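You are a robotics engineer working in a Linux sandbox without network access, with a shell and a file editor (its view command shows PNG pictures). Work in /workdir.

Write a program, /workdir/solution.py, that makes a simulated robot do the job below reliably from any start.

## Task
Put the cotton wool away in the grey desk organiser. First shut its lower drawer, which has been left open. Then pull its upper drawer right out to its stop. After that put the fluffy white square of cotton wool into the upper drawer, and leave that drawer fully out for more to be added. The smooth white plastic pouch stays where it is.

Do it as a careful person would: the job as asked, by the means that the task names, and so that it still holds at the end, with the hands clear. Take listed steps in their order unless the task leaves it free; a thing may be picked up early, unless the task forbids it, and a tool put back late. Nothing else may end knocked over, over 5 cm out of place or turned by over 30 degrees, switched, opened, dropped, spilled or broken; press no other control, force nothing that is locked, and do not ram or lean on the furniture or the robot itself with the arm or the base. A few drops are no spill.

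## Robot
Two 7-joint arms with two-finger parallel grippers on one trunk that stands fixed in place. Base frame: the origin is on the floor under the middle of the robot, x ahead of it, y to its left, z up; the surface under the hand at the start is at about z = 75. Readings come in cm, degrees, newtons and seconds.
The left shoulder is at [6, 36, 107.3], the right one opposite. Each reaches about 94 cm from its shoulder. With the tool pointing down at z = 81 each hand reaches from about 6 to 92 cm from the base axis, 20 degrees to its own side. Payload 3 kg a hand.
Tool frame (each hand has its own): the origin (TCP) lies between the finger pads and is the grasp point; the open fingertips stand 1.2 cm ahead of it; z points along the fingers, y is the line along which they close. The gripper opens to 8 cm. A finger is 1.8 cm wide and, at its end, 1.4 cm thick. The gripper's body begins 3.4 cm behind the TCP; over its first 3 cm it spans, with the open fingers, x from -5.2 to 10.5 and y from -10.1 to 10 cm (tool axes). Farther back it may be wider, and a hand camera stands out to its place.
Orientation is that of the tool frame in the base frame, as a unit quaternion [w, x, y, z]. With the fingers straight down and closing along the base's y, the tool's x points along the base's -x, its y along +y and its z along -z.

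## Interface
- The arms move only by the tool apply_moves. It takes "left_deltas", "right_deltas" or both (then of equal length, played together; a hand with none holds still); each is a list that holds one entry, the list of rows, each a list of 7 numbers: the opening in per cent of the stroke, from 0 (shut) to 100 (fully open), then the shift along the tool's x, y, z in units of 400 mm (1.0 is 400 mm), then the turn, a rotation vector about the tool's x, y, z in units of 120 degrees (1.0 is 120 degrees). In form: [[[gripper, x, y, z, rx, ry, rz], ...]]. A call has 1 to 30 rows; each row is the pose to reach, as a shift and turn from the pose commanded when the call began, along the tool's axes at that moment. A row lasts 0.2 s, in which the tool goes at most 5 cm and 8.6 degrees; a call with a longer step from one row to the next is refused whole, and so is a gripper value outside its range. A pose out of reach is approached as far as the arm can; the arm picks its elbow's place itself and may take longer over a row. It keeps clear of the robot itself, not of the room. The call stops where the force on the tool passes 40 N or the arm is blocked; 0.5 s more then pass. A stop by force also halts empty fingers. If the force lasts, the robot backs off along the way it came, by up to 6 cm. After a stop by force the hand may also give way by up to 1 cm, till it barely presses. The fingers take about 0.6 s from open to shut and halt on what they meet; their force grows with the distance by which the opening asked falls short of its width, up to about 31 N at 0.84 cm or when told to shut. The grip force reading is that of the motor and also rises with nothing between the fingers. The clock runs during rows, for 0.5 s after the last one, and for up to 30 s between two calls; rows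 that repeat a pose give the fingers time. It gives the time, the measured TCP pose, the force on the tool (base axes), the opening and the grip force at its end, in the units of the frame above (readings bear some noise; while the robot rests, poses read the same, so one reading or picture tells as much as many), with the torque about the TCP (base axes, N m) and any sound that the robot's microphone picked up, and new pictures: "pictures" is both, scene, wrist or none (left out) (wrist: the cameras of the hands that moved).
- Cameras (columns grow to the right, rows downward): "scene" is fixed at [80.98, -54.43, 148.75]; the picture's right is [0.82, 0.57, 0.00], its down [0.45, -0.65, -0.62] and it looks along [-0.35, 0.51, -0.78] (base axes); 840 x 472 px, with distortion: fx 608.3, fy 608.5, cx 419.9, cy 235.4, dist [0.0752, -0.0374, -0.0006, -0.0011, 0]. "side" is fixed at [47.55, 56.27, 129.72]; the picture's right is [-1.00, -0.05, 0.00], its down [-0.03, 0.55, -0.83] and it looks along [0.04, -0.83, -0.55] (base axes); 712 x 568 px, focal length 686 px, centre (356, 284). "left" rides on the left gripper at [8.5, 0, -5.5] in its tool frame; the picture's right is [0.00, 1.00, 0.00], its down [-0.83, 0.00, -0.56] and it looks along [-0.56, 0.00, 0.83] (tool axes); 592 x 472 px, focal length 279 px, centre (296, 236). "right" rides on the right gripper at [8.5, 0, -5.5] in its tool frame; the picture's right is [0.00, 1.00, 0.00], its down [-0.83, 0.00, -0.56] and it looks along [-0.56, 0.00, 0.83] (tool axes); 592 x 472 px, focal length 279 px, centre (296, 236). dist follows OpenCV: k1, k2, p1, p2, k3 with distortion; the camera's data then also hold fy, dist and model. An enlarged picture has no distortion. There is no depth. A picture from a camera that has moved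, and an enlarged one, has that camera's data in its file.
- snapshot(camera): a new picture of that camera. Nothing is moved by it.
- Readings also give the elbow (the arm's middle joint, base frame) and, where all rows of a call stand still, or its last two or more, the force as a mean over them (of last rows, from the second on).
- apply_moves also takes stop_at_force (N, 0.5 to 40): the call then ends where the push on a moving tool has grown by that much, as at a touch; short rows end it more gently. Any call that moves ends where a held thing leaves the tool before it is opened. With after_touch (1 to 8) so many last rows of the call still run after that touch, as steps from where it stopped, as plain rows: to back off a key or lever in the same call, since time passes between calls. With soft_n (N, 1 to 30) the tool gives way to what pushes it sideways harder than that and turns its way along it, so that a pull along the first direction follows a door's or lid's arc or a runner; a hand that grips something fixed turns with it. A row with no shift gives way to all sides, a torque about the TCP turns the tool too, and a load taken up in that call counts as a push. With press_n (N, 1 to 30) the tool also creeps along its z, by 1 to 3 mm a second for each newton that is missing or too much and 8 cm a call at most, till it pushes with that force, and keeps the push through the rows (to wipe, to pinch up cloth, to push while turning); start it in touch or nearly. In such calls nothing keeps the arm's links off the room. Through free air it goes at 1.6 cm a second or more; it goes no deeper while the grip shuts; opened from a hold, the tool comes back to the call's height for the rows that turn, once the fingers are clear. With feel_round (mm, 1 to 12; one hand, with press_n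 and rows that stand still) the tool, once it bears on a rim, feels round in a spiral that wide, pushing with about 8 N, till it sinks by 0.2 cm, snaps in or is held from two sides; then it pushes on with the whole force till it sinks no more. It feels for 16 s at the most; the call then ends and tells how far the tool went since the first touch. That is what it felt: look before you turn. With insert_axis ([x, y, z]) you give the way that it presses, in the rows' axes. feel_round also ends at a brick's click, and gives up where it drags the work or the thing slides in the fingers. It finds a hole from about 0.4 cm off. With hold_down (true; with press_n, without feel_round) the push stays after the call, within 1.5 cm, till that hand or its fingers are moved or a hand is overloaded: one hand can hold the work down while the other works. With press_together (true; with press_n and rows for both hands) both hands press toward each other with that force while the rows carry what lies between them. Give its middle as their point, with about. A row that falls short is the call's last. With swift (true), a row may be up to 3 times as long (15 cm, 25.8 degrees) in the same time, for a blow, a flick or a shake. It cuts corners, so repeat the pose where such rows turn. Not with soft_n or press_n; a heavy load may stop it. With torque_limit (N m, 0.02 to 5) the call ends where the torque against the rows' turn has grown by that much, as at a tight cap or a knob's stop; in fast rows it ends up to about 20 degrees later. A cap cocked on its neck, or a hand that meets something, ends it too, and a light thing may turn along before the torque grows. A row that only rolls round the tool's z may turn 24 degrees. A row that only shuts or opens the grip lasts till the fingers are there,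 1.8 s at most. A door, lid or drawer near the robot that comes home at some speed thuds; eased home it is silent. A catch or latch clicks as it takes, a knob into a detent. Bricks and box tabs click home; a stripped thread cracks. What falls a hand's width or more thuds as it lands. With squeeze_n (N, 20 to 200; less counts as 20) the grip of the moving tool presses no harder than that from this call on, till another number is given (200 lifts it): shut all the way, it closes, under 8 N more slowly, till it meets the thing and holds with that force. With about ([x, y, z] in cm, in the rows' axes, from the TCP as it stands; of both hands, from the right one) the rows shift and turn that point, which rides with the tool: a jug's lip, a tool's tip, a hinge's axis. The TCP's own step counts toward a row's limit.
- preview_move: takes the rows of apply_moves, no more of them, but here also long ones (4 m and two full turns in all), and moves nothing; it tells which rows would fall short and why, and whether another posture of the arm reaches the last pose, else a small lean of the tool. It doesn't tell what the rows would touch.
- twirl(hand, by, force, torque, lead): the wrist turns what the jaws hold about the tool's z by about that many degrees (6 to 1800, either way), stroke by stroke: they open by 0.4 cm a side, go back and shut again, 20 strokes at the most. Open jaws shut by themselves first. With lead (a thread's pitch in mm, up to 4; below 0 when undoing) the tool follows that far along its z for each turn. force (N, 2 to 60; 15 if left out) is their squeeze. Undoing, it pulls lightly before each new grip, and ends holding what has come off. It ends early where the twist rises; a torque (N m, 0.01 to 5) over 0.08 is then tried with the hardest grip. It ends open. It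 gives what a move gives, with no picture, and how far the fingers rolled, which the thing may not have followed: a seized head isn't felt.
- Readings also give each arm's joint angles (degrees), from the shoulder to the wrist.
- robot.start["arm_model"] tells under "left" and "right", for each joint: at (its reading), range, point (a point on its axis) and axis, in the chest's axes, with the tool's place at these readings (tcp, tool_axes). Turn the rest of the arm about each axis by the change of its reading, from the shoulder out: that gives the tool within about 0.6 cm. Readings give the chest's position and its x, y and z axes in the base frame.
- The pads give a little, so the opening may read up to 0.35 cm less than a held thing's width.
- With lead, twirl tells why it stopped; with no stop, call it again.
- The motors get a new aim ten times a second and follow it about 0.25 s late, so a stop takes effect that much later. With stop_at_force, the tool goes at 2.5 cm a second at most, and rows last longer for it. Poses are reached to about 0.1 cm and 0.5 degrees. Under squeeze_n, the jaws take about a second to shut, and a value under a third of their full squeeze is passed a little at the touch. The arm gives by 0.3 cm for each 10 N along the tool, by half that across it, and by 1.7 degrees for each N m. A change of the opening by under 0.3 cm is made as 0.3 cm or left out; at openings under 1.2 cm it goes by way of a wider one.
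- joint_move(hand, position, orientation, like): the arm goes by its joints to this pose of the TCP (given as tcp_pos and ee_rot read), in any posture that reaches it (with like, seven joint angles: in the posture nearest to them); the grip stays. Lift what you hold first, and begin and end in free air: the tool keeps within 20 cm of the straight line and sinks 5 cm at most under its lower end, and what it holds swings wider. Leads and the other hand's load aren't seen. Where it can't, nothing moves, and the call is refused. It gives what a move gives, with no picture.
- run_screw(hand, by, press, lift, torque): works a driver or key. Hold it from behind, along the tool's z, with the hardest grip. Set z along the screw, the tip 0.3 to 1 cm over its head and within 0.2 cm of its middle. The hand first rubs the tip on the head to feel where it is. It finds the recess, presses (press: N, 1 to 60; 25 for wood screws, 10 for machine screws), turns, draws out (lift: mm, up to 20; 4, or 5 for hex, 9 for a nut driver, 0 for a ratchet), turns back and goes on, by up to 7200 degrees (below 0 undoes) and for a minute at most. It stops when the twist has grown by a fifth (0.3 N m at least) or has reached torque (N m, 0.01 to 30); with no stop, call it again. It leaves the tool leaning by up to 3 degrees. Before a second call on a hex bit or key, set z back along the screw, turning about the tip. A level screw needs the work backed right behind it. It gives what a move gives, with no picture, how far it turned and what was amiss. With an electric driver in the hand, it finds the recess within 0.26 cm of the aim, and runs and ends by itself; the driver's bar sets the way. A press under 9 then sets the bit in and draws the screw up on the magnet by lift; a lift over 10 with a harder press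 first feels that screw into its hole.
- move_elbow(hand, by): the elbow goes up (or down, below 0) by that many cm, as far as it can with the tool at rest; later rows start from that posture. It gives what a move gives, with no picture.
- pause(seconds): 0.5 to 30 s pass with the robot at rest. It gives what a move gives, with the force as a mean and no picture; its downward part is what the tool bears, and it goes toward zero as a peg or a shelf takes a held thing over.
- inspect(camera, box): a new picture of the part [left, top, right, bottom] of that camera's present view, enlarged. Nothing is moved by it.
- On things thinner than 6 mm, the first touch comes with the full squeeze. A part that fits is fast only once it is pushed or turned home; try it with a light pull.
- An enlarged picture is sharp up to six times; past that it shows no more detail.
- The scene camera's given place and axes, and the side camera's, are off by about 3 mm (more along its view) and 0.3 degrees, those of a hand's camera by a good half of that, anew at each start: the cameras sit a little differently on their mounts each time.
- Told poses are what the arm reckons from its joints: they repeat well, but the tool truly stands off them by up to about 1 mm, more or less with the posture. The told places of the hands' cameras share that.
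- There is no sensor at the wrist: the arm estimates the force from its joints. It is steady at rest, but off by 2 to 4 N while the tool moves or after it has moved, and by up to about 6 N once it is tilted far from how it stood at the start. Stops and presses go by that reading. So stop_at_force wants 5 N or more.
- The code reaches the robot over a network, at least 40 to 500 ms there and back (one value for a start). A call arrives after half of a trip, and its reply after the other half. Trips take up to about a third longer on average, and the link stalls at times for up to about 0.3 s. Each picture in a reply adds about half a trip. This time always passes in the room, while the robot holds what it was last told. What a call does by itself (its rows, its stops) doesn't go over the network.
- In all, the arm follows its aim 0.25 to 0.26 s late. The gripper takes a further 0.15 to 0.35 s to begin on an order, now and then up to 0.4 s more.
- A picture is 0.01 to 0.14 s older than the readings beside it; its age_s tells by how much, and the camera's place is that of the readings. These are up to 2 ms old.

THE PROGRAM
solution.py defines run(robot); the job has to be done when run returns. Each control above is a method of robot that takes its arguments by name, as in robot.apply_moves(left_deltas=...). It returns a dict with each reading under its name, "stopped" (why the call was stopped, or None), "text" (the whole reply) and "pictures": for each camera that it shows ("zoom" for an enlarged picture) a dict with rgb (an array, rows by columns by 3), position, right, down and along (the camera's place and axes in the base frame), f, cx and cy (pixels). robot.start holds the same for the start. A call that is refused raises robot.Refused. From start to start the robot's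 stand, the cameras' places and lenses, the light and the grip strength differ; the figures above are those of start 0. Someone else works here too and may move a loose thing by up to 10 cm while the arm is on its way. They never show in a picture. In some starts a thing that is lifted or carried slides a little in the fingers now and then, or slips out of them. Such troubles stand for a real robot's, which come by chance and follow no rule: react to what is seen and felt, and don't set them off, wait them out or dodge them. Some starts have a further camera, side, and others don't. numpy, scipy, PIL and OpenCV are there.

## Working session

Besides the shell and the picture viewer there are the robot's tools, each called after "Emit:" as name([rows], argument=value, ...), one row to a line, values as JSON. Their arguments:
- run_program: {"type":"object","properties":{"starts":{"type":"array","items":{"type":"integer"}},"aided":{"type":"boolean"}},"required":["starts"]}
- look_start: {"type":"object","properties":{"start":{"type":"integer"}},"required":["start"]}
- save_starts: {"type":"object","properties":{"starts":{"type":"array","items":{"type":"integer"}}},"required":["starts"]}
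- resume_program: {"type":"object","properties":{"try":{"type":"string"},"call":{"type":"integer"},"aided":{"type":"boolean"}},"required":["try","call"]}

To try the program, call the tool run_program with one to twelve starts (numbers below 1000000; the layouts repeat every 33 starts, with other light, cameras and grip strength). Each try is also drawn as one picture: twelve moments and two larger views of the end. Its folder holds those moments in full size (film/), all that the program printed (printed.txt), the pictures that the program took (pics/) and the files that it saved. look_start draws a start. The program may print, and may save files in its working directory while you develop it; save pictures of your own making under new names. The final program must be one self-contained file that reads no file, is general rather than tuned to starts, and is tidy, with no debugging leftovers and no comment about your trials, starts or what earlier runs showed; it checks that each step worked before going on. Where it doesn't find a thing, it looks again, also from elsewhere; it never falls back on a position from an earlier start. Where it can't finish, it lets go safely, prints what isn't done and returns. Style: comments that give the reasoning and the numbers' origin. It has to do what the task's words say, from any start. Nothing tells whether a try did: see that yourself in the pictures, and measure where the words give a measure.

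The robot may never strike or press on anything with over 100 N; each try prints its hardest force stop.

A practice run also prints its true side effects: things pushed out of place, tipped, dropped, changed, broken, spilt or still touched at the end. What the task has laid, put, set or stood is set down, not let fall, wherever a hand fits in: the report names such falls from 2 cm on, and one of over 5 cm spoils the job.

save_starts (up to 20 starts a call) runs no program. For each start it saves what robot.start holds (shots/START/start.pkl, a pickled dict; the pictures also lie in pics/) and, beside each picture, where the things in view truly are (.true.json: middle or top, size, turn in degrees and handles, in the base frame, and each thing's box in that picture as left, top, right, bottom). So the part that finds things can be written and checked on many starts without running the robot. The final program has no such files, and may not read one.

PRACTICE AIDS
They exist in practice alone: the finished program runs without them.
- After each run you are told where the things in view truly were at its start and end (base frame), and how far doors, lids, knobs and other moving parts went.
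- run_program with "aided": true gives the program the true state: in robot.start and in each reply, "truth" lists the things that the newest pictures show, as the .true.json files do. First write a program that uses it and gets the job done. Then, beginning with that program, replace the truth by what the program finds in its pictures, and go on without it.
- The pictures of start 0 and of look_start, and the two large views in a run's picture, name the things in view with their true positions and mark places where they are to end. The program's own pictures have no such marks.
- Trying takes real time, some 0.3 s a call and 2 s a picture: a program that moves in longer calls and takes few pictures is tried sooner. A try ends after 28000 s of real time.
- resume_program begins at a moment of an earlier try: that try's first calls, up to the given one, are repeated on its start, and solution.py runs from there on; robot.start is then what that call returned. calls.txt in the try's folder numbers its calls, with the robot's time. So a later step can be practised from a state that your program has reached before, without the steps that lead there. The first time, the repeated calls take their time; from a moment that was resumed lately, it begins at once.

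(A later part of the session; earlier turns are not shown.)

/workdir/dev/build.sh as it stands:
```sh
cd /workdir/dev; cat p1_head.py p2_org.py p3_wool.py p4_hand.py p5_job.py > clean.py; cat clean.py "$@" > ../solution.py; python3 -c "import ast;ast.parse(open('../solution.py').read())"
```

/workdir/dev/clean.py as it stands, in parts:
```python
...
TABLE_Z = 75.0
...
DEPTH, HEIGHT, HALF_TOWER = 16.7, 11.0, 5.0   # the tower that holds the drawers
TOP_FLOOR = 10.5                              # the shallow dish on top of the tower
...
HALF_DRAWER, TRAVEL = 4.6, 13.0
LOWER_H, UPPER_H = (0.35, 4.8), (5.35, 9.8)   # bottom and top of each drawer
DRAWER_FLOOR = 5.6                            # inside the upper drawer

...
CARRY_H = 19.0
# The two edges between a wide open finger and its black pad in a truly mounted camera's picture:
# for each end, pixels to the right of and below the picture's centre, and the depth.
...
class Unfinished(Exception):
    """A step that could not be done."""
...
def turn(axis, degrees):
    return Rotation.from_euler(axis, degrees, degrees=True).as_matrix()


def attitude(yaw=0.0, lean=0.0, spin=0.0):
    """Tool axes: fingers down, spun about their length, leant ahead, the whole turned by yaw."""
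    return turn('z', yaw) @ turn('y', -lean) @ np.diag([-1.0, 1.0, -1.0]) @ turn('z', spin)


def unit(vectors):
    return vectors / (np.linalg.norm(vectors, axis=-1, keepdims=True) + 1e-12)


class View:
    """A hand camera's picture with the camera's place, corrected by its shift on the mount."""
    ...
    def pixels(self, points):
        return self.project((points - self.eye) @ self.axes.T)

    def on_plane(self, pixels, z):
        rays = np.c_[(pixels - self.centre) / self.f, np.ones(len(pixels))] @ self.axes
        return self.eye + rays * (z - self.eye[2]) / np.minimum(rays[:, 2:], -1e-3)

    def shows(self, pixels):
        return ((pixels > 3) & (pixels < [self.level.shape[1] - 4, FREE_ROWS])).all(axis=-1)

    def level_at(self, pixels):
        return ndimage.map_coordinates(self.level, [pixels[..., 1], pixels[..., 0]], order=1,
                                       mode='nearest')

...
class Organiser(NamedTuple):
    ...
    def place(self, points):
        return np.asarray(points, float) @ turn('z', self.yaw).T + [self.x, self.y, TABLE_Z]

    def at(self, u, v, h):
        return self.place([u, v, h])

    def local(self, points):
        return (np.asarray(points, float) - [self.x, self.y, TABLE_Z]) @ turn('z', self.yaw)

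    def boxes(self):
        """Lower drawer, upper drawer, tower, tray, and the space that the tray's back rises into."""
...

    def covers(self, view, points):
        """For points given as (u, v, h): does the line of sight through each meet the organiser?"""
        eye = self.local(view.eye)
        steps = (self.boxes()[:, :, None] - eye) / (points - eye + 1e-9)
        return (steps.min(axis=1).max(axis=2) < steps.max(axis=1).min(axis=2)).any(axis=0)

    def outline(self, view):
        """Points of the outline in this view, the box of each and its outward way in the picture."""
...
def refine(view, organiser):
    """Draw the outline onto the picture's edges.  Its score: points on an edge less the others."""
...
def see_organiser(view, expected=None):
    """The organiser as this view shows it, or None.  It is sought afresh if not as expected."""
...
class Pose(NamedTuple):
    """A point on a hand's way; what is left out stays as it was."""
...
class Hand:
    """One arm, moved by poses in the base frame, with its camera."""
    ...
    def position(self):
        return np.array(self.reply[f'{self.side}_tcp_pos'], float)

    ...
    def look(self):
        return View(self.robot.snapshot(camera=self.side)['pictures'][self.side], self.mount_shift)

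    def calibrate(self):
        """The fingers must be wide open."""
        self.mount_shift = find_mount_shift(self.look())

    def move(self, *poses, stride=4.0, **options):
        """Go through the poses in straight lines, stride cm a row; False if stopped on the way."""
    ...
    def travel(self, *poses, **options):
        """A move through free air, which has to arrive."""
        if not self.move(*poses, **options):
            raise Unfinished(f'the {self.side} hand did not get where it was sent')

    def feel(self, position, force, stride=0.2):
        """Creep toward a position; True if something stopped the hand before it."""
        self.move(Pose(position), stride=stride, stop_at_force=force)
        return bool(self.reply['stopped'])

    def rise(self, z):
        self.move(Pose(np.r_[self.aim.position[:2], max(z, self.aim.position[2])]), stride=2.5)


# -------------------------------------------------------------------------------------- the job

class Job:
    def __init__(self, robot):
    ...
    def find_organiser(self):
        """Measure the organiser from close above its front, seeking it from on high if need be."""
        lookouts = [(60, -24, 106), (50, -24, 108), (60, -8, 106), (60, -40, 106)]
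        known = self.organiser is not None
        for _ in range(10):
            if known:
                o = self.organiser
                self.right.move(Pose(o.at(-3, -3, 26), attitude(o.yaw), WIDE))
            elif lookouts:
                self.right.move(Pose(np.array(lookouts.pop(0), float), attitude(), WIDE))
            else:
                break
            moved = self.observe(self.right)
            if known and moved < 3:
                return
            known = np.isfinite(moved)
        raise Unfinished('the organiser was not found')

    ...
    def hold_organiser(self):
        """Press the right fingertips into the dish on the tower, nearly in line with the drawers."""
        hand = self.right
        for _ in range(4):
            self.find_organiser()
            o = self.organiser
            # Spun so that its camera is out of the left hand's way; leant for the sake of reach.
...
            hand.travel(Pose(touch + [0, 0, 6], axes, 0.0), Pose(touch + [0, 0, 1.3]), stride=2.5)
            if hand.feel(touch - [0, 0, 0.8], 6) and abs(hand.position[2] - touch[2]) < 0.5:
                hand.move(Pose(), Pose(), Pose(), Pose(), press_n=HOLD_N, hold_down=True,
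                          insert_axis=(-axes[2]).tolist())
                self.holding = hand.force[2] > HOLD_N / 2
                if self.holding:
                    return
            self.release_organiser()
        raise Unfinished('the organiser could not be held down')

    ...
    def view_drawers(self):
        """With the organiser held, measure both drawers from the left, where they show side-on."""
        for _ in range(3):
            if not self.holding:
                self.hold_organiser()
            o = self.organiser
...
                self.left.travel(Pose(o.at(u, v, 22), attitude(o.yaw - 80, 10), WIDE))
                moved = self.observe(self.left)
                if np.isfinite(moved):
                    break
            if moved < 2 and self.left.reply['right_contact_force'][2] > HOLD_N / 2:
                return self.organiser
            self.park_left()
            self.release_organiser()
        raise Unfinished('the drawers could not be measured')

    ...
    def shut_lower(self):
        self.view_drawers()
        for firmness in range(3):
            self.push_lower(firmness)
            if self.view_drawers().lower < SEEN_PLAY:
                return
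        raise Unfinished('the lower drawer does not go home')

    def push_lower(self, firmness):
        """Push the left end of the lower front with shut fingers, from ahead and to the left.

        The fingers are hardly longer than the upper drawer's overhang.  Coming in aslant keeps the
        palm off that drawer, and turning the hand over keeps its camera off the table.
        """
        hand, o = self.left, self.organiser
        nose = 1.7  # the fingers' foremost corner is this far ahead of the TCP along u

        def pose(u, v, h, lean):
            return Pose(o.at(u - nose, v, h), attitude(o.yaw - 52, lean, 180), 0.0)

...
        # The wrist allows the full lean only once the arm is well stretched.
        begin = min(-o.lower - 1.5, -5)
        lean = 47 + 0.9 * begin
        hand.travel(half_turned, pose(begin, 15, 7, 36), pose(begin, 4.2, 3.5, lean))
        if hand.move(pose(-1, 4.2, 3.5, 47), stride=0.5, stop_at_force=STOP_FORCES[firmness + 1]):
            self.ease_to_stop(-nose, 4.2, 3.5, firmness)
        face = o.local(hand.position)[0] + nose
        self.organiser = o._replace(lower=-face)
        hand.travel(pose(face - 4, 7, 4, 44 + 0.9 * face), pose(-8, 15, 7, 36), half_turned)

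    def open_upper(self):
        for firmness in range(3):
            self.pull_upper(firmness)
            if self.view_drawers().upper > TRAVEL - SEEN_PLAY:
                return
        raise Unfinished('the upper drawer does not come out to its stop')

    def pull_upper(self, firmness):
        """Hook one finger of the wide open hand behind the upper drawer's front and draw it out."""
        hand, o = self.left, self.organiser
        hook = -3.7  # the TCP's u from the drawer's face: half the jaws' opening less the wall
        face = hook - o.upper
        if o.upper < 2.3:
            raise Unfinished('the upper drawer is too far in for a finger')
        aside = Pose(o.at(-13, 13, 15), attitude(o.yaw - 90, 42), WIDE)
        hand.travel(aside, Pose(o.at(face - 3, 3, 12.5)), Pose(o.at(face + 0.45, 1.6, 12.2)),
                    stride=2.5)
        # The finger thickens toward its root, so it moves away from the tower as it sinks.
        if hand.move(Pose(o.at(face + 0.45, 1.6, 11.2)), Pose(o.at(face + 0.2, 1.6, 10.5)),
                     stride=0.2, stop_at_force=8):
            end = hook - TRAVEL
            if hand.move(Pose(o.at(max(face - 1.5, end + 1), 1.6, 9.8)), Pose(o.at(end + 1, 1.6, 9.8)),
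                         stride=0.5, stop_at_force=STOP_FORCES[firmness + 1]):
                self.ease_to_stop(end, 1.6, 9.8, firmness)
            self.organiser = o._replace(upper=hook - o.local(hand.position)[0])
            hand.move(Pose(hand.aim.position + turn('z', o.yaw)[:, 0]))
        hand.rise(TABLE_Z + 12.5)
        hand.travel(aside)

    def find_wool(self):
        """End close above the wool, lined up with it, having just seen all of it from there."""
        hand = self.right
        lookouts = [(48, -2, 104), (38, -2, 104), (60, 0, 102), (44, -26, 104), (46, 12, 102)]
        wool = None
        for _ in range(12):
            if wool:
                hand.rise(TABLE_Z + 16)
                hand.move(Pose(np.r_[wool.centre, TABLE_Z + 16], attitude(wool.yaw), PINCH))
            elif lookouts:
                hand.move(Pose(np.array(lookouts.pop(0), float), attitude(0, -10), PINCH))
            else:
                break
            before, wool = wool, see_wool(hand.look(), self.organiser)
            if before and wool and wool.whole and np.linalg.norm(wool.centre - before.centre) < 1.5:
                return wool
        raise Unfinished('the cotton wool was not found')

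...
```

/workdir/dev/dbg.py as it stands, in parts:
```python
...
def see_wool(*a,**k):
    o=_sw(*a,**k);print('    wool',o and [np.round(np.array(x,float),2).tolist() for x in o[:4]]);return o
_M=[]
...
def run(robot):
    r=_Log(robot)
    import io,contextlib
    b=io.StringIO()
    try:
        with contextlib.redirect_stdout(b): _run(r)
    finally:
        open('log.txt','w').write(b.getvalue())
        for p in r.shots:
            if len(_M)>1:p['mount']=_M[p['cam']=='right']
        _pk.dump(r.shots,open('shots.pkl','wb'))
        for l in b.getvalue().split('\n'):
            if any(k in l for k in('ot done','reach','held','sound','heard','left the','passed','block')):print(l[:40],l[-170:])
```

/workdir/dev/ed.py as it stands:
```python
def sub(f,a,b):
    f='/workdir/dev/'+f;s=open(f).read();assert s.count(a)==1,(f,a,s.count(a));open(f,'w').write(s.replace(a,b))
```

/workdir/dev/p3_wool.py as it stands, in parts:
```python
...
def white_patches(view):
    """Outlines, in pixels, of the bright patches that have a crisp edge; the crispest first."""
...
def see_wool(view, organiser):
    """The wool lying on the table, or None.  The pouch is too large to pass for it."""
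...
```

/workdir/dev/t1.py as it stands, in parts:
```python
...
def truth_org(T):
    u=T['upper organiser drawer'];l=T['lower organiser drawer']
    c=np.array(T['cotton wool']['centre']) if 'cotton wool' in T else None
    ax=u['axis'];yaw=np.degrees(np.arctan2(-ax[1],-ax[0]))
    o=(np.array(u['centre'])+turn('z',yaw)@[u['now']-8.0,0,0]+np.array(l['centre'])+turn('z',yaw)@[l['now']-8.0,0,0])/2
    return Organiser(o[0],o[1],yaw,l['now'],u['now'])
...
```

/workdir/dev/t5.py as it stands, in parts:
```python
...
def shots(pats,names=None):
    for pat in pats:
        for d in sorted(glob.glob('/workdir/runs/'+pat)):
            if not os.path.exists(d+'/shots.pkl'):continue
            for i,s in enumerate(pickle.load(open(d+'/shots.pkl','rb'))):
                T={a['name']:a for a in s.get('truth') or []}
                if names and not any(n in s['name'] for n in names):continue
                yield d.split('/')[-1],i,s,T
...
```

View /workdir/dev/m.png

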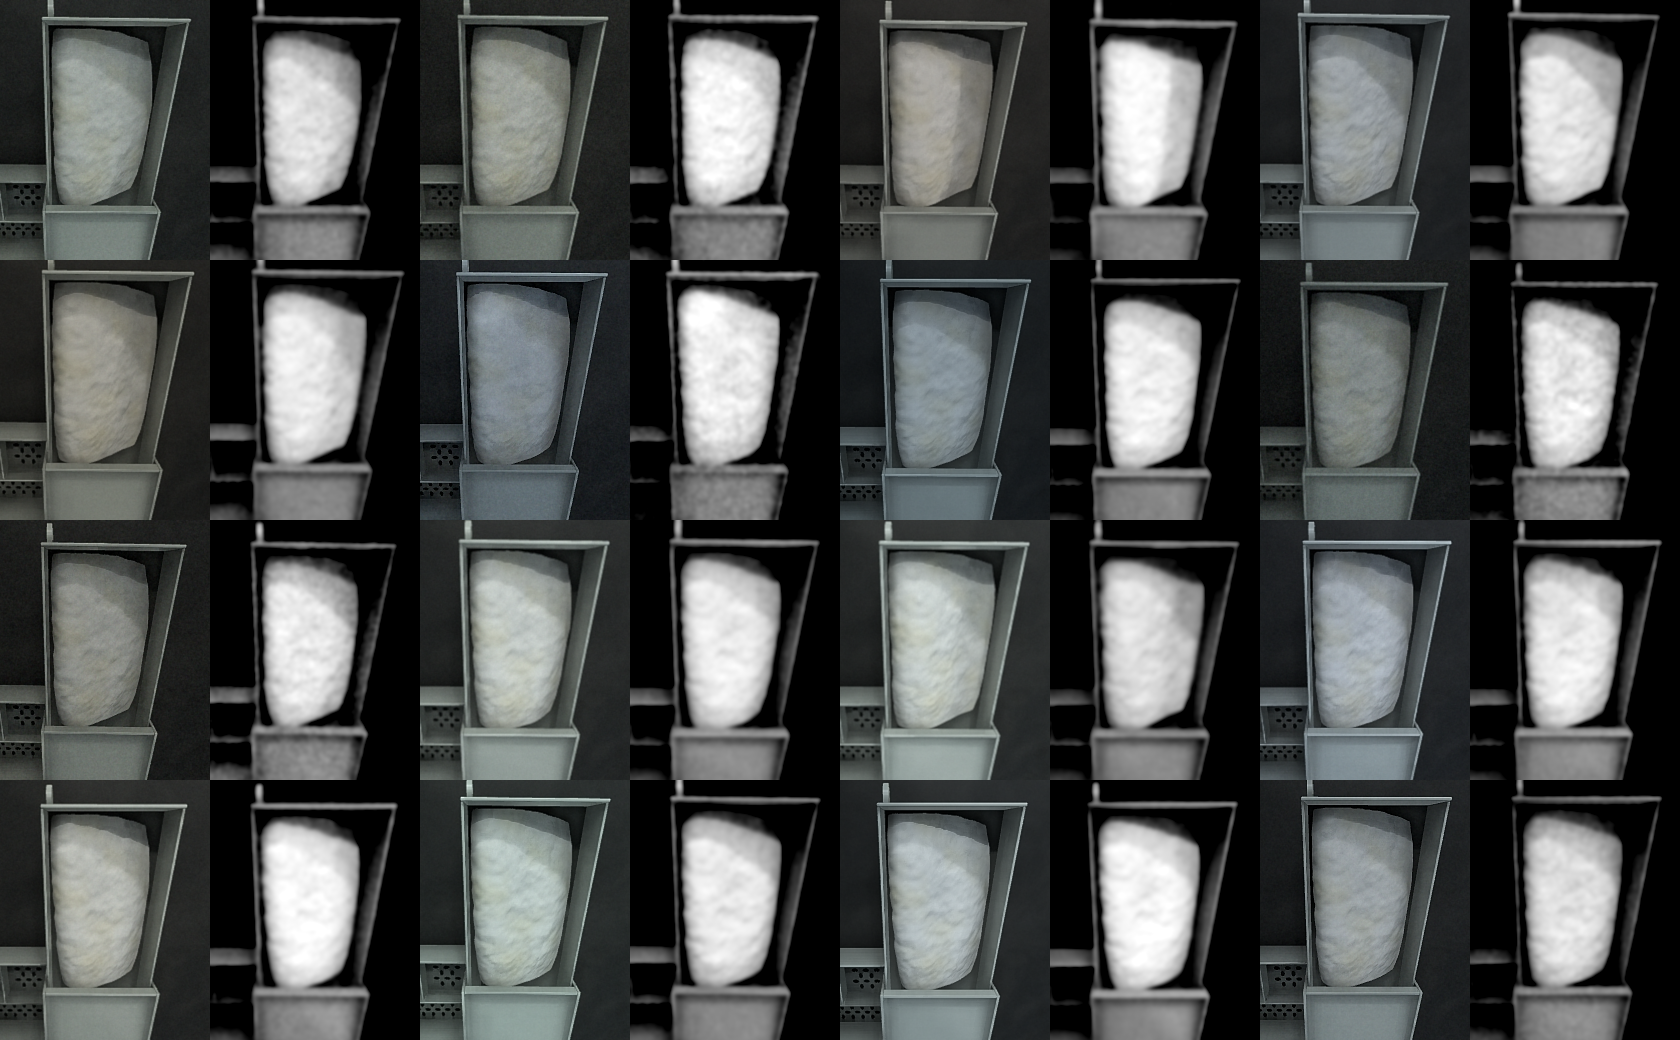

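```bash
cd /workdir/dev; cat > t7.py <<'E'
exec(open('t5.py').read().split("if __name__=='__main__':\n    ims")[0]);exec(open('p3_wool.py').read())
E={}
for d,i,s,T in shots(['017*','018*']):
    v=View(s,s['mount'])
    if 'upper organiser drawer' in T and 'lower organiser drawer' in T:t=truth_org(T)
    if i in(2,3,4,5,6,7,11,12,16):
        sc,o=refine(v,t._replace(x=t.x+.2,y=t.y-.2));E.setdefault(i,[]).append(np.r_[np.array(o)-t,sc,len(t.outline(v)[0]),t.local(o.at(-o.upper,0,0))[:2]+[t.upper,0]])
    if i==9:
        w=see_wool(v,t);rim=[r for r in white_patches(v) if np.linalg.norm(v.on_plane(r,75.6)[:,:2].mean(0)-w.centre)<3][0];g=v.on_plane(rim,75.6)
    if i==10:
        out=[]
        for sh in([0,0,0],[1,0,0],[-1,0,0],[0,1,0],[2,0,0],[-2,0,0],[0,-2,0]):
            c=g.mean(0);a,b=[v.pixels(c+k*(g-c)+sh) for k in(.88,1.1)];ok=v.shows(a)&v.shows(b)
            out.append(np.mean((v.level_at(a)-v.level_at(b))[ok]>0.08).round(2))
        print(d,np.array(out),(w.centre-T['cotton wool']['centre'][:2]).round(2),round(w.yaw-t.yaw,1),np.round(w.size,1))
np.set_printoptions(suppress=True,linewidth=200)
for i in E:print(i,np.mean(E[i],0).round(2),np.std(E[i],0).round(2),np.min(E[i],0)[5])
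E
python3 t7.py
```

```text
017_start1 [1.   0.44 0.43 0.66 0.34 0.79 0.67] [-0.21  0.02] -0.1 [13.6 14.8]
017_start11 [1.   0.42 0.41 0.68 0.32 0.67 0.67] [-0.23 -0.04] -0.1 [13.5 14.8]
017_start13 [1.   0.44 0.45 0.67 0.34 0.62 0.68] [-0.07  0.17] -0.1 [13.8 15. ]
017_start5 [1.   0.42 0.42 0.7  0.32 0.67 0.69] [-0.11 -0.04] 0.2 [13.6 14.8]
018_start10 [1.   0.45 0.4  0.78 0.35 0.98 0.67] [-0.25 -0.01] 0.2 [13.6 14.8]
018_start12 [1.   0.43 0.4  0.67 0.33 0.8  0.69] [-0.23  0.17] -0.7 [13.6 14.8]
018_start14 [1.   0.43 0.38 0.68 0.32 0.8  0.7 ] [-0.23 -0.01] 0.3 [13.6 14.8]
018_start15 [1.   0.43 0.45 0.64 0.32 0.48 0.67] [-0.21  0.  ] 0.3 [13.6 14.8]
018_start16 [1.   0.44 0.45 0.59 0.35 0.56 0.65] [-0.08  0.09] -0.1 [13.6 14.8]
018_start17 [1.   0.43 0.43 0.67 0.33 0.65 0.69] [-0.23  0.04] -0.3 [13.5 14.9]
018_start18 [1.   0.42 0.41 0.66 0.31 0.55 0.69] [-0.26  0.04] -0.1 [13.6 14.8]
018_start2 [1.   0.44 0.43 0.78 0.29 0.68 0.67] [-0.07 -0.06] -0.0 [13.6 14.8]
018_start3 [1.   0.43 0.43 0.64 0.32 0.48 0.69] [-0.26  0.04] -0.1 [13.4 14.8]
018_start6 [1.   0.44 0.42 0.65 0.34 0.76 0.67] [-0.31 -0.  ] 0.3 [13.5 14.7]
018_start7 [1.   0.41 0.36 0.68 0.29 0.65 0.72] [-0.2  -0.01] -0.2 [13.5 14.8]
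018_start9 [1.   0.43 0.39 0.67 0.33 0.8  0.69] [-0.26  0.06] 0.2 [13.6 14.8]
2 [ -0.04   0.15   0.31  -0.05  -0.08 149.   188.62   0.04   0.13] [ 0.13  0.07  0.25  0.03  0.02 17.37 17.27  0.13  0.07] 120.0
3 [ -0.06   0.1    0.35  -0.05  -0.07 150.12 187.69   0.01   0.08] [0.08 0.04 0.19 0.01 0.02 2.06 0.92 0.07 0.04] 146.0
4 [ -0.01   0.13  -0.08   0.03   0.37 134.06 170.06  -0.38   0.13] [0.12 0.07 0.14 0.09 0.35 3.73 2.11 0.4  0.07] 127.0
5 [ -0.02   0.11  -0.03   0.15   0.03 111.81 121.44  -0.04   0.11] [0.08 0.07 0.26 0.04 0.05 3.05 2.32 0.05 0.08] 105.0
6 [  0.01   0.11  -0.14   0.19   0.08 144.88 158.69  -0.08   0.14] [0.11 0.09 0.2  0.04 0.08 5.5  6.52 0.07 0.09] 136.0
7 [ -0.06   0.11   0.31   0.7   -0.03 124.12 170.5   -0.03   0.04] [ 0.09  0.05  0.18  0.    0.19 10.9   1.22  0.19  0.08] 98.0
11 [ 0.2  -0.2   0.    0.7   0.    0.   37.88  0.2  -0.2 ] [0.   0.   0.   0.   0.   0.   0.99 0.01 0.01] 0.0
12 [  0.01   0.08   0.11   0.7    0.03  86.62 139.12  -0.02   0.06] [ 0.1   0.04  0.17  0.    0.05 10.75  1.76  0.07  0.07] 69.0
16 [ -0.06   0.11   0.3    0.7   -0.11 120.44 170.56   0.05   0.04] [ 0.1   0.05  0.16  0.    0.25 15.11  1.22  0.17  0.08] 84.0
```

```bash
cd /workdir/dev; python3 - <<'E'
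from ed import sub
s=open('p1_head.py').read()
a=s.index("DRAWER_FLOOR =");b=s.index("# The two edges between")
s=s[:a]+'''INSIDE = 4.35                                 # from a drawer's middle line to its side walls
RIM = UPPER_H[1]

WOOL_THICK = 0.6                              # it is 13.5 by 14.8 across, the pouch over 15 by 16
PINCH = 5.6                                   # jaws this wide gather a fold as deep as their pads
CARRY_H = 19.0                                # the fold hangs 6 below the TCP: 2 over the tower

HOLD_N = 26.0                                 # near the most that the arm will keep up (30)
STOP_FORCES = (7.0, 13.0, 20.0, 28.0)         # from just over the force's noise to a stiff drawer
EASE, OVERRUN = 0.6, 0.9                      # a stop is felt for from before to beyond its place
PLAY = 0.5                                    # a picture gives a drawer's opening to about 0.3

TIP = 1.2                                     # the fingertips stand this far ahead of the TCP
WIDE = 8.0                                    # the jaws' full opening
ROW_TURN = np.radians(8.0)                    # a row may turn 8.6 degrees
FREE_ROWS = 300                               # a hand's own fingers show below this picture row
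'''+s[b:]
open('p1_head.py','w').write(s)
sub('p2_org.py','''    def covers(self, view, points):''','''    def away(self, points):
        """For each point, the level way to it from the nearest part of the organiser."""
        local = self.local(points) * [1, 1, 0]
        ways = np.array([local - np.clip(local, *box) for box in self.boxes() * [1, 1, 0]])
        nearest = np.linalg.norm(ways, axis=2).argmin(axis=0)
        return ways[nearest, np.arange(len(local))] @ turn('z', self.yaw).T

    def distance_to(self, other):
        ends = [(-TRAVEL, 0, 0), (DEPTH, 0, 0)]
        return np.linalg.norm(self.place(ends) - other.place(ends), axis=1).max()

    def covers(self, view, points):''')
E
cat > p3_wool.py <<'E'
# ----------------------------------------------------------------------------- seeing the wool

class Wool(NamedTuple):
    """The wool as it lies on the table."""
    centre: np.ndarray
    yaw: float          # the way its shorter side runs
    whole: bool         # all of it was in the picture
    edge: np.ndarray    # points all round it

    def scaled(self, factor):
        return self.centre + factor * (self.edge - self.centre)

    def is_in(self, view):
        """Does this view still show its edge where it was?  A shift of 1 cm loses a third of it."""
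        inner, outer = view.pixels(self.scaled(0.88)), view.pixels(self.scaled(1.1))
        step = (view.level_at(inner) - view.level_at(outer))[view.shows(inner) & view.shows(outer)]
        return np.sum(step > 0.13) > 0.85 * len(step)


def white_patches(view):
    """Outlines, in pixels, of the bright patches that have a crisp edge; the crispest first."""
    red, _, blue = np.log(cv2.GaussianBlur(view.rgb, (0, 0), 1.2) + 1.0).transpose(2, 0, 1)
    patches = []
    # Red sets the wool off from the table and the grey-green organiser.  Taking off blue parts it
    # from the bluish pouch, should the two touch.
    for shade in (red, red - 1.5 * cv2.GaussianBlur(blue - red, (0, 0), 1.5)):
        steep = np.hypot(*np.gradient(shade))
        for cut in np.percentile(shade[:FREE_ROWS], 99.5) - np.arange(0.1, 0.7, 0.05):
            mask = cv2.morphologyEx(np.uint8(shade[:FREE_ROWS + 2] > cut), cv2.MORPH_OPEN,
                                    cv2.getStructuringElement(cv2.MORPH_ELLIPSE, (7, 7)))
            for contour in cv2.findContours(mask, cv2.RETR_EXTERNAL, cv2.CHAIN_APPROX_NONE)[0]:
                rim = contour[:, 0]
                seen = rim[view.shows(rim)]
                if len(seen) > 80:
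                    patches.append((np.percentile(steep[seen[:, 1], seen[:, 0]], 20), rim))
    patches.sort(key=lambda patch: -patch[0])
    return [rim for crispness, rim in patches if crispness > 0.03]


def see_wool(view, organiser):
    """The wool lying on the table, or None."""
    cut_off = None
    mat = np.median(view.rgb[view.level < 0.15], axis=0) + 1.0
    for rim in white_patches(view):
        edge = view.on_plane(rim, TABLE_Z + WOOL_THICK)
        moments = cv2.moments(np.float32(edge[:, :2]))
        # Spread out it covers 175 square cm, folded half of that; the pouch covers 235.
        if not 45 < moments['m00'] < 205:
            continue
        centre = np.r_[moments['m10'] / moments['m00'], moments['m01'] / moments['m00'], edge[0, 2]]
        # A squarish shape's corners point where its area's fourth-order moment does.
        z = (edge - centre) @ [1, 1j, 0]
        wedges = (z.conj() * np.roll(z, -1)).imag
        yaw = np.degrees(np.angle(-np.sum(z ** 4 * wedges) * wedges.sum())) / 4
        along, across, _ = np.ptp(edge @ turn('z', yaw), axis=0)
        # The right wrist has more room to the left.  Folded wool is taken along its fold.
        if (along > across) != (min(along, across) < 10):
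            yaw += 90
        wool = Wool(centre, yaw, bool(view.shows(rim).all()), edge)
        if organiser.covers(view, organiser.local(wool.scaled(0.8))).mean() > 0.5:
            continue
        if wool.whole:
            return wool
        # A patch cut off by the picture's edge could be the pouch, which is bluer than the mat.
        inner = np.int32(0.5 * rim + 0.5 * rim.mean(axis=0))
        red, _, blue = view.rgb[inner[:, 1], inner[:, 0]].mean(axis=0) / mat
        if cut_off is None and blue < 1.03 * red:
            cut_off = wool
    return cut_off


def wool_at_drawer(view, organiser):
    """The area of wool within the upper drawer's rim, and the ways (u, v) it hangs out over it."""
    red, green, _ = np.log(cv2.GaussianBlur(view.rgb, (0, 0), 2) + 1.0).transpose(2, 0, 1)
    # The wool is 0.2 lighter and 0.05 redder than the tower's top: 0.5 on this scale.  The
    # opening takes out the walls' thin, bright rims.
    woolly = cv2.morphologyEx(green + 6 * (red - green), cv2.MORPH_OPEN, np.ones((9, 9)))
    u, v = np.mgrid[-TRAVEL - 2.5:6:0.25, -8:8:0.25].reshape(2, -1)
    pixels = view.pixels(organiser.place(np.c_[u, v, np.where(u > 0, HEIGHT, RIM)]))
    value = ndimage.map_coordinates(woolly, pixels.T[::-1], order=1)
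    wool = value > np.percentile(value[(u > 1.5) & (abs(v) < 3.5)], 30) + 0.3
    beyond = {(-1, 0): -TRAVEL - u, (1, 0): u, (0, -1): -INSIDE - v, (0, 1): v - INSIDE}
    within = wool & (np.max(list(beyond.values()), axis=0) < 0)
    cell = 0.25 ** 2
    return cell * within.sum(), [way for way, far in beyond.items() if cell * wool[far > 0.4].sum() > 1]


E
python3 - <<'E'
s=open('/workdir/dev/p4_hand.py').read()
a=s.index("    def feel(")
s=s[:a]+'''    def feel(self, position, force, stride=0.2):
        """Creep toward a position; True if something stopped the hand before it."""
        self.move(Pose(position), stride=stride, stop_at_force=force)
        return bool(self.reply['stopped'])

    def rise(self, h):
        """Go straight up to at least this height over the table."""
        if self.aim.position[2] < TABLE_Z + h - 0.5:
            self.move(Pose(np.r_[self.aim.position[:2], TABLE_Z + h]), stride=2.0)


'''
open('/workdir/dev/p4_hand.py','w').write(s)
E
cat > p5_job.py <<'E'
# -------------------------------------------------------------------------------------- the job

class Job:
    def __init__(self, robot):
        self.left, self.right = Hand(robot, 'left'), Hand(robot, 'right')
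        self.organiser = None
        self.holding = False    # the right hand presses on the organiser
        self.picked_at = None   # while the right hand carries the wool: the pose that took it

    def prepare(self):
        self.park_left()
        self.right.travel(Pose(gap=WIDE))
        self.left.calibrate()
        self.right.calibrate()

    def park_left(self):
        self.left.rise(15)
        self.left.travel(Pose(np.array([48.0, 27.0, 103.0]), attitude(-20), WIDE))

    # ---- finding and holding the organiser

    def observe(self, view):
        """Bring the organiser's place up to date; gives how far it has moved, None if not seen."""
        before, now = self.organiser, see_organiser(view, self.organiser)
        if now is None:
            return None
        self.organiser = now
        return now.distance_to(before) if before else np.inf

    def find_organiser(self):
        """Measure it from close above its drawers, seeking it from on high if need be."""
        lookouts = [(60, -24, 106), (50, -24, 108), (60, -8, 106), (60, -40, 106)]
        known = self.organiser is not None
        self.right.rise(17)
        for _ in range(10):
            if known:
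                o = self.organiser
                self.right.move(Pose(o.at(-2.5 - 0.4 * o.upper, -2.5, 27), attitude(o.yaw), WIDE))
            elif lookouts:
                self.right.move(Pose(np.array(lookouts.pop(0), float), attitude(), WIDE))
            else:
                break
            view = self.right.look()
            moved = self.observe(view)
            if known and moved is not None and moved < 3:
                return view
            known = moved is not None
        raise Unfinished('the organiser was not found')

    def hold_organiser(self):
        """Press the right fingertips into the dish on the tower, nearly in line with the drawers."""
        hand = self.right
        for _ in range(4):
            self.find_organiser()
            o = self.organiser
            # Spun so that its camera is out of the left hand's way; leant for the sake of reach.
            axes = attitude(o.yaw, 8, -90)
            touch = o.at(11, -2, TOP_FLOOR + TIP)
            hand.travel(Pose(touch + [0, 0, 5], axes, 0.0), Pose(touch + [0, 0, 1.3]), stride=2.5)
            if hand.feel(touch - [0, 0, 0.8], 6) and abs(hand.position[2] - touch[2]) < 0.5:
                hand.move(Pose(), Pose(), Pose(), Pose(), press_n=HOLD_N, hold_down=True,
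                          insert_axis=(-axes[2]).tolist())
                self.holding = hand.force[2] > HOLD_N / 2
                if self.holding:
                    return
        raise Unfinished('the organiser could not be held down')

    def release_organiser(self):
        self.park_left()
        self.right.rise(17)
        self.holding = False

    # ---- the drawers

    def view_drawers(self):
        """With the organiser held, measure both drawers from the left, where they show side-on."""
        for _ in range(3):
            if not self.holding:
                self.hold_organiser()
            o = self.organiser
            # From over the upper drawer's front, that front has the mat behind it.
            for u, v in ((-max(8, o.upper - 1), 12), (-12, 17)):
                self.left.move(Pose(o.at(u, v, 22), attitude(o.yaw - 80, 10), WIDE))
                moved = self.observe(self.left.look())
                if moved is not None:
                    break
            pressing = self.left.reply['right_contact_force'][2] > HOLD_N / 2
            if pressing and moved is not None and moved < 2:
                return self.organiser
            self.release_organiser()
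        raise Unfinished('the drawers could not be measured')

    def ease_to_stop(self, u, v, h, firmness):
        """Feel for a drawer's stop, expected with the left TCP at (u, v, h); True if it was felt."""
        hand, o = self.left, self.organiser
        way = np.sign(u - o.local(hand.aim.position)[0])
        for force in STOP_FORCES[firmness:]:
            # As slowly as one call's 30 rows allow, so that the drawer is eased home.
            felt = hand.feel(o.at(u + way * OVERRUN, v, h), force, stride=(EASE + OVERRUN) / 29.5)
            # Stopped well short, the hand has met a stiff runner and not yet the stop.
            if way * (u - o.local(hand.position)[0]) < EASE / 2:
                break
        return felt

    def shut_lower(self):
        self.view_drawers()
        for firmness in range(3):
            felt = self.push_lower(firmness)
            if self.view_drawers().lower < PLAY and (felt or firmness):
                return
        raise Unfinished('the lower drawer does not go home')

    def push_lower(self, firmness):
        """Push the left end of the lower front with shut fingers, from ahead and to the left.

        The fingers are hardly longer than the upper drawer's overhang.  Coming in aslant keeps the
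        palm off that drawer, and turning the hand over keeps its camera off the table.
        """
        hand, o = self.left, self.organiser
        nose = 1.7  # the fingers' foremost corner is this far ahead of the TCP along u

        def pose(face, v=4.2, h=3.5):
            # The wrist allows the full lean only once the arm is well stretched.
            return Pose(o.at(face - nose, v, h), attitude(o.yaw - 52, 47.5 + face, 180), 0.0)

        # The hand turns over well to the left, where its camera is clear of the right wrist.
        half_turned = Pose(o.at(-10, 20, 19), attitude(o.yaw - 66, 25, 90), 0.0)
        begin = min(-o.lower - 1.5, -5)
        hand.travel(half_turned, pose(-10, 15, 7), pose(begin))
        felt = (hand.move(pose(-EASE), stride=0.5, stop_at_force=STOP_FORCES[firmness + 1])
                and self.ease_to_stop(-nose, 4.2, 3.5, firmness))
        face = o.local(hand.position)[0] + nose
        self.organiser = o._replace(lower=-face)
        hand.travel(pose(face - 4, 7, 4), pose(-10, 15, 7), half_turned)
        return felt

    def open_upper(self):
        if not self.holding:
            self.view_drawers()
        for firmness in range(3):
            felt = self.pull_upper(firmness)
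            if self.view_drawers().upper > TRAVEL - PLAY and (felt or firmness):
                self.release_organiser()
                return
        raise Unfinished('the upper drawer does not come out to its stop')

    def pull_upper(self, firmness):
        """Hook one finger of the wide open hand behind the upper drawer's front and draw it out."""
        hand, o = self.left, self.organiser
        if o.upper < 2.3:
            raise Unfinished('the upper drawer is too far in for a finger')
        hook = -3.7  # the TCP's u from the drawer's face: half the jaws' opening less the wall
        begin, end = hook - o.upper, hook - TRAVEL
        # The hand leans far to the left, which keeps its wrist clear of the right arm.
        aside = Pose(o.at(-13, 13, 15), attitude(o.yaw - 90, 42), WIDE)
        # The finger is 1.4 thick and goes in midway between front and tower, or 1.5 from the front.
        entry = begin + min(o.upper / 2 - 1.05, 1.5)
        hand.travel(aside, Pose(o.at(entry - 3, 3, RIM + 2.7)), Pose(o.at(entry, 1.6, RIM + 2.4)),
                    stride=2.5)
        felt = False
        # The finger thickens toward its root, so it moves away from the tower as it sinks.
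        if hand.move(Pose(o.at(entry, 1.6, RIM + 1.4)), Pose(o.at(entry - 0.25, 1.6, RIM + 0.7)),
                     stride=0.2, stop_at_force=8):
            stroke = [Pose(o.at(u, 1.6, RIM)) for u in (max(entry - 2, end + EASE), end + EASE)]
            felt = (hand.move(*stroke, stride=0.5, stop_at_force=STOP_FORCES[firmness + 1])
                    and self.ease_to_stop(end, 1.6, RIM, firmness))
            u, v, h = o.local(hand.position)
            self.organiser = o._replace(upper=hook - u)
            hand.move(Pose(o.at(min(u + 1, entry), v, h)))
        hand.rise(RIM + 2.7)
        hand.travel(aside)
        return felt

    # ---- the wool

    def find_wool(self):
        """End close above the wool, lined up with it, having just seen all of it from there."""
        hand = self.right
        lookouts = [(48, -2, 104), (38, -2, 104), (62, 2, 102), (44, -26, 104), (46, 12, 102)]
        wool = None
        hand.rise(16)
        for _ in range(12):
            if wool:
                hand.move(Pose(wool.centre + [0, 0, 16], attitude(wool.yaw), PINCH))
            elif lookouts:
                hand.move(Pose(np.array(lookouts.pop(0), float), attitude(0, -10), PINCH))
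            else:
                break
            before, wool = wool, see_wool(hand.look(), self.organiser)
            if before and wool and wool.whole and np.linalg.norm(wool.centre - before.centre) < 1.5:
                return wool
        raise Unfinished('the cotton wool was not found')

    def has_room(self, wool):
        """Can the hand go down on the wool without its body meeting the organiser or its tabs?"""
        body = np.mgrid[-5.2:10.5:9j, -10.1:10.1:11j, 0:1].reshape(3, -1).T
        ways = self.organiser.away(wool.centre + body @ attitude(wool.yaw).T)
        return np.linalg.norm(ways, axis=1).min() > 1.0

    def draw_clear(self, wool):
        """Slide the wool away from the drawer with the left fingertips on its far part."""
        hand, o = self.left, self.organiser
        spots = wool.scaled(0.7)
        ways = o.away(spots)
        best = np.linalg.norm(ways, axis=1).argmax()
        # Facing the organiser, the hand's body stands 4.4 ahead of its fingers.
        if np.linalg.norm(ways[best]) < 5:
            raise Unfinished('the cotton wool lies too close under the drawer for a hand')
        axes = attitude(np.degrees(np.arctan2(-ways[best, 1], -ways[best, 0])), 12)
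        touch = spots[best] + [0, 0, TIP]
        self.right.travel(Pose(o.at(-12, -24, 27), attitude(o.yaw)))
        hand.travel(Pose(touch + [0, 0, 14], axes, 0.0))
        if hand.move(Pose(touch + [0, 0, 1]), stride=0.5, stop_at_force=8):
            hand.feel(touch - [0, 0, 0.7], 5)
            slide = 9 * unit(unit(ways[best]) + unit(o.at(-1, 1, 0) - o.at(0, 0, 0)))
            hand.move(Pose(hand.aim.position + slide), stride=0.5, stop_at_force=12)
        self.park_left()

    def pick_wool(self):
        """Pinch up a fold through the wool's middle, along its shorter side; True if it is held."""
        hand, doubted = self.right, None
        for _ in range(6):
            wool = self.find_wool()
            if not self.has_room(wool):
                self.draw_clear(wool)
                continue
            touch = wool.centre + [0, 0, TIP]
            hand.travel(Pose(touch + [0, 0, 11], attitude(wool.yaw)), Pose(touch + [0, 0, 1.3]),
                        stride=2.5)
            touched = hand.feel(touch - [0, 0, 0.9], 5)
            # Someone may have moved it meanwhile.  Rumpled wool only seems moved from so close by,
            # which shows when it is found in the same place again.
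            same = doubted and np.linalg.norm(wool.centre - doubted.centre) < 0.7
            if touched and (same or wool.is_in(hand.look())):
                self.picked_at = hand.aim._replace(gap=0.0)
                hand.move(self.picked_at)
                hand.rise(CARRY_H)
                return self.has_wool()
            doubted = wool
        raise Unfinished('the hand did not get onto the cotton wool')

    def has_wool(self):
        """The fold keeps the shut jaws 0.6 apart."""
        if self.right.gap < 0.15:
            self.picked_at = None
        return self.picked_at is not None

    def put_back(self):
        """Set the carried wool down where it was taken."""
        hand, (position, axes, _) = self.right, self.picked_at
        hand.rise(CARRY_H)
        hand.move(Pose(np.r_[position[:2], TABLE_Z + CARRY_H], axes), Pose(position + [0, 0, 2]),
                  Pose(gap=WIDE), Pose(), Pose(), stride=2.0)
        self.picked_at = None
        hand.rise(17)

    def lay_wool(self):
        """Lower the hanging fold into the drawer and lay it on its side there."""
        hand = self.right

        def pose(u, v, h, dip=0, roll=0):
            o = self.organiser
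            return Pose(o.at(u, v, h), turn('z', o.yaw) @ turn('x', roll) @ attitude(0, -dip))

        def carry(*poses, **options):
            return hand.move(*poses, **options) & self.has_wool()

        def drawer_below():
            # The wool hides about half of the outline.
            score, seen = refine(hand.look(), self.organiser)
            return score > 40 and seen.distance_to(self.organiser) < 1.0

        # The hems are 11.6 long and the opening 12.8: the front ends dip in first, then the back.
        # Standing, the fold is higher than the drawer, so its hems are gathered at the left wall
        # and it is laid over to the right until it rests on the floor.
        if (carry(pose(-6.8, 0, CARRY_H, dip=10), stride=2.0) and drawer_below()
                and carry(pose(-6.8, 0, 16.2, dip=10), pose(-5.6, 0, 15.7, dip=10),
                          pose(-6.2, 0, 13), pose(-6.3, 3, 12.5), stride=0.7)
                and carry(pose(-6.3, 2.4, 11.2, roll=18), pose(-6.2, -0.5, 9, roll=18),
                          stride=0.5, stop_at_force=12)):
            # Between the walls the jaws have room to open just as far as it takes to free the fold.
            hand.move(pose(-6.2, 0.1, 9.7, roll=10), Pose(gap=4.2), pose(-6.2, 0, 11.6), stride=1.0)
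            hand.move(Pose(gap=WIDE))
            self.picked_at = None
        elif self.picked_at:
            self.put_back()

    def tuck_wool(self, way):
        """Pat the wool down below the rim, raking it in if it hangs out toward that way (u, v)."""
        hand, o = self.right, self.organiser
        du, dv = way
        hand.travel(Pose(o.at(-2.4, 0, 16), attitude(o.yaw), 0.0))
        # The fingertips stop 1.5 over the floor, on two layers of wool, and keep 2.4 from the
        # drawer's ends.  Without raking they go down on the fold's back, right of the middle.
        for u in ([-6.4 + 2 * du] if du else [-2.4, -10.4, -6.4]):
            v = 1.3 * dv if du or dv else -0.8
            hand.travel(Pose(o.at(u, v, 14)), Pose(), Pose(o.at(u, v, 12)), stride=2.0)
            hand.feel(o.at(u, v, 7.5 if du or dv else 8.3), 6, stride=0.4)
            if du or dv:
                rake = o.at(-2 * du, -2.8 * dv, 0) - o.at(0, 0, 0)
                hand.feel(hand.aim.position + rake, 6, stride=0.4)
            hand.rise(14)

    def stow_wool(self):
        """Do what the view into the drawer calls for, until it shows the wool tucked in."""
        patted = False
        for _ in range(12):
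            view = self.find_organiser()
            area, overhangs = wool_at_drawer(view, self.organiser)
            # Folded in two the wool covers about 75 square cm.
            if area < 20:
                patted = False
                if self.pick_wool():
                    self.lay_wool()
            elif not patted:
                self.tuck_wool((0, 0))
                patted = True
            elif overhangs:
                for way in overhangs:
                    self.tuck_wool(way)
            elif self.organiser.upper < TRAVEL - PLAY:
                self.open_upper()
            else:
                return
        raise Unfinished('the cotton wool is not wholly inside the drawer')

    def let_go(self):
        """Leave everything safely: the wool set down and both hands clear."""
        if self.has_wool():
            self.put_back()
        # The left hand may be under a drawer, so it goes aside before it goes up.
        if self.left.position[2] < TABLE_Z + UPPER_H[0]:
            self.left.feel(self.left.aim.position + [-3, 8, 0], 10, stride=0.5)
        self.left.rise(13)
        self.left.move(Pose(self.left.aim.position + [-3, 12, 4]))
        self.right.rise(20)


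def run(robot):
    job = Job(robot)
    steps = [('shutting the lower drawer', job.shut_lower),
             ('pulling the upper drawer out', job.open_upper),
             ('putting the cotton wool in', job.stow_wool)]
    try:
        job.prepare()
        while steps:
            steps[0][1]()
            steps.pop(0)
    except (Unfinished, robot.Refused) as reason:
        print(f"Not done: {', '.join(name for name, _ in steps)} ({reason}).")
        job.let_go()
E
python3 - <<'E'
from ed import sub
sub('dbg.py',"o[:4]]);return o","o[:3]]);return o\n_wd=wool_at_drawer\ndef wool_at_drawer(*a):\n    o=_wd(*a);print('    drawer',o);return o")
sub('dbg.py',"print(l[:40],l[-170:])","print(l[:30],l[-110:])")
sub('dbg.py',"'sound','heard',","")
sub('dbg.py',"        for l in b.getvalue().split('\\n'):","        print('thuds',b.getvalue().count('thud'))\n        for l in b.getvalue().split('\\n'):")
E
sh build.sh dbg.py; awk 'length>100' clean.py
```

```text
        """Lower drawer, upper drawer, tower, tray, and the space that the tray's back rises into."""
        """Points of the outline in this view, the box of each and its outward way in the picture."""
    return cell * within.sum(), [way for way, far in beyond.items() if cell * wool[far > 0.4].sum() > 1]
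        """Press the right fingertips into the dish on the tower, nearly in line with the drawers."""
        """Feel for a drawer's stop, expected with the left TCP at (u, v, h); True if it was felt."""
```

Emit:
run_program(starts=[19,20,21,22], aided=true)

```text
start 19: the program ran to its end; ended at 129 s after 64 calls; force stops 0; side effects: none; picture: runs/020_start19/film.png
truly, at the start (base frame, cm): lower organiser drawer middle [63.4, -15.2, 76.7], slid to 9.0 (shut 0.0, open 13.0); upper organiser drawer middle [69.4, -14.8, 81.7], slid to 3.0 (shut 0.0, open 13.0); cotton wool middle [41.8, 0.6, 75.5], its own corners [[35.4, 6.8, 75.2], [36.1, -6.3, 75.3], [48.4, -5.6, 75.2], [47.6, 7.6, 75.2]], 100% lying open; upper organiser drawer inside top [69.5, -14.8, 80.6], turned -87.0 degrees; clear tape middle [58.6, 15.0, 75.9]; white plastic pouch middle [58.3, 21.7, 75.6]; desk organiser middle [73.2, -22.8, 80.5], turned -87.0 degrees
truly, at the end (base frame, cm): lower organiser drawer middle [72.4, -14.6, 76.7], slid to 0.0 (shut 0.0, open 13.0); upper organiser drawer middle [59.4, -15.3, 81.7], slid to 13.0 (shut 0.0, open 13.0); cotton wool middle [58.6, -15.8, 81.9], its own corners [[52.3, -12.1, 80.8], [52.4, -15.7, 81.1], [64.7, -14.9, 80.9], [64.2, -11.3, 80.8]], 60% lying open; upper organiser drawer inside top [59.5, -15.3, 80.6], turned -87.0 degrees; desk organiser middle [73.2, -22.7, 80.5], turned -87.0 degrees; white plastic pouch middle [58.3, 21.7, 75.6]; clear tape middle [58.6, 15.0, 75.9]
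truly, parts that move: lower organiser drawer slides from 0 (shut) to 130 (open) mm: 90 at the start, -0 to 90 on the way, 0 at the end; upper organiser drawer slides from 0 (shut) to 130 (open) mm: 30 at the start, 30 to 130 on the way, 130 at the end
thuds 1

start 20: the program ran to its end; ended at 115 s after 64 calls; force stops 0; side effects: none; picture: runs/020_start20/film.png
truly, at the start (base frame, cm): lower organiser drawer middle [66.4, -18.8, 76.7], slid to 9.0 (shut 0.0, open 13.0); upper organiser drawer middle [72.3, -19.4, 81.7], slid to 3.0 (shut 0.0, open 13.0); cotton wool middle [47.5, 0.2, 75.5], its own corners [[42.1, 7.3, 75.2], [40.8, -5.7, 75.3], [53.0, -7.0, 75.2], [54.3, 6.1, 75.2]], 100% lying open; upper organiser drawer inside top [72.4, -19.4, 80.6], turned -96.0 degrees; clear tape middle [66.3, 11.8, 75.9]; white plastic pouch middle [67.0, 18.4, 75.6]; desk organiser middle [74.8, -27.8, 80.5], turned -96.0 degrees
truly, at the end (base frame, cm): lower organiser drawer middle [75.4, -19.6, 76.7], slid to 0.0 (shut 0.0, open 13.0); upper organiser drawer middle [62.4, -18.3, 81.7], slid to 13.0 (shut 0.0, open 13.0); cotton wool middle [61.6, -18.6, 81.9], its own corners [[55.9, -14.4, 80.9], [55.5, -17.0, 81.1], [67.7, -17.9, 81.1], [68.0, -15.3, 80.9]], 59% lying open; upper organiser drawer inside top [62.5, -18.3, 80.6], turned -96.0 degrees; desk organiser middle [74.9, -27.8, 80.5], turned -96.0 degrees; white plastic pouch middle [67.0, 18.4, 75.6]; clear tape middle [66.3, 11.8, 75.9]
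truly, parts that move: lower organiser drawer slides from 0 (shut) to 130 (open) mm: 90 at the start, -0 to 90 on the way, 0 at the end; upper organiser drawer slides from 0 (shut) to 130 (open) mm: 30 at the start, 30 to 130 on the way, 130 at the end
thuds 0

start 21: the program ran to its end; ended at 124 s after 64 calls; force stops 0; side effects: none; picture: runs/020_start21/film.png
truly, at the start (base frame, cm): lower organiser drawer middle [63.5, -18.5, 76.7], slid to 9.0 (shut 0.0, open 13.0); upper organiser drawer middle [69.5, -18.4, 81.7], slid to 3.0 (shut 0.0, open 13.0); cotton wool middle [42.7, -1.7, 75.5], its own corners [[36.5, 4.8, 75.2], [36.6, -8.3, 75.3], [48.9, -8.2, 75.2], [48.7, 5.0, 75.2]], 100% lying open; upper organiser drawer inside top [69.6, -18.4, 80.6], turned -89.0 degrees; clear tape middle [60.1, 11.9, 75.9]; white plastic pouch middle [60.1, 18.6, 75.6]; desk organiser middle [72.9, -26.5, 80.5], turned -89.0 degrees
truly, at the end (base frame, cm): lower organiser drawer middle [72.5, -18.3, 76.7], slid to 0.0 (shut 0.0, open 13.0); upper organiser drawer middle [59.5, -18.4, 81.7], slid to 13.0 (shut 0.0, open 13.0); cotton wool middle [58.7, -18.7, 81.9], its own corners [[52.7, -15.3, 80.9], [52.3, -18.0, 81.0], [64.6, -16.9, 80.9], [64.7, -15.0, 80.9]], 57% lying open; upper organiser drawer inside top [59.6, -18.4, 80.6], turned -90.0 degrees; desk organiser middle [72.9, -26.5, 80.5], turned -90.0 degrees; white plastic pouch middle [60.1, 18.6, 75.6]; clear tape middle [60.1, 11.9, 75.9]
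truly, parts that move: lower organiser drawer slides from 0 (shut) to 130 (open) mm: 90 at the start, -0 to 90 on the way, 0 at the end; upper organiser drawer slides from 0 (shut) to 130 (open) mm: 30 at the start, 30 to 130 on the way, 130 at the end
thuds 0

start 22: the program ran to its end; ended at 119 s after 64 calls; force stops 0; side effects: none; picture: runs/020_start22/film.png
truly, at the start (base frame, cm): lower organiser drawer middle [67.9, -12.5, 76.7], slid to 9.0 (shut 0.0, open 13.0); upper organiser drawer middle [73.9, -12.5, 81.7], slid to 3.0 (shut 0.0, open 13.0); cotton wool middle [47.2, 4.5, 75.5], its own corners [[41.2, 11.0, 75.2], [41.1, -2.1, 75.3], [53.4, -2.2, 75.2], [53.4, 11.1, 75.2]], 100% lying open; clear tape middle [64.8, 17.9, 75.9]; white plastic pouch middle [64.9, 24.6, 75.6]; desk organiser middle [77.2, -20.7, 80.5], turned -90.0 degrees
truly, at the end (base frame, cm): lower organiser drawer middle [76.9, -12.4, 76.7], slid to 0.0 (shut 0.0, open 13.0); upper organiser drawer middle [63.9, -12.5, 81.7], slid to 13.0 (shut 0.0, open 13.0); cotton wool middle [63.0, -12.7, 81.9], its own corners [[57.0, -9.2, 80.9], [56.7, -12.0, 81.1], [69.0, -11.3, 81.1], [69.0, -8.9, 80.9]], 59% lying open; upper organiser drawer inside top [64.0, -12.4, 80.6], turned -90.0 degrees; desk organiser middle [77.2, -20.6, 80.5], turned -90.0 degrees; white plastic pouch middle [64.9, 24.6, 75.6]; clear tape middle [64.8, 17.9, 75.9]
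truly, parts that move: lower organiser drawer slides from 0 (shut) to 130 (open) mm: 90 at the start, -0 to 90 on the way, 0 at the end; upper organiser drawer slides from 0 (shut) to 130 (open) mm: 30 at the start, 30 to 130 on the way, 130 at the end
thuds 0
```

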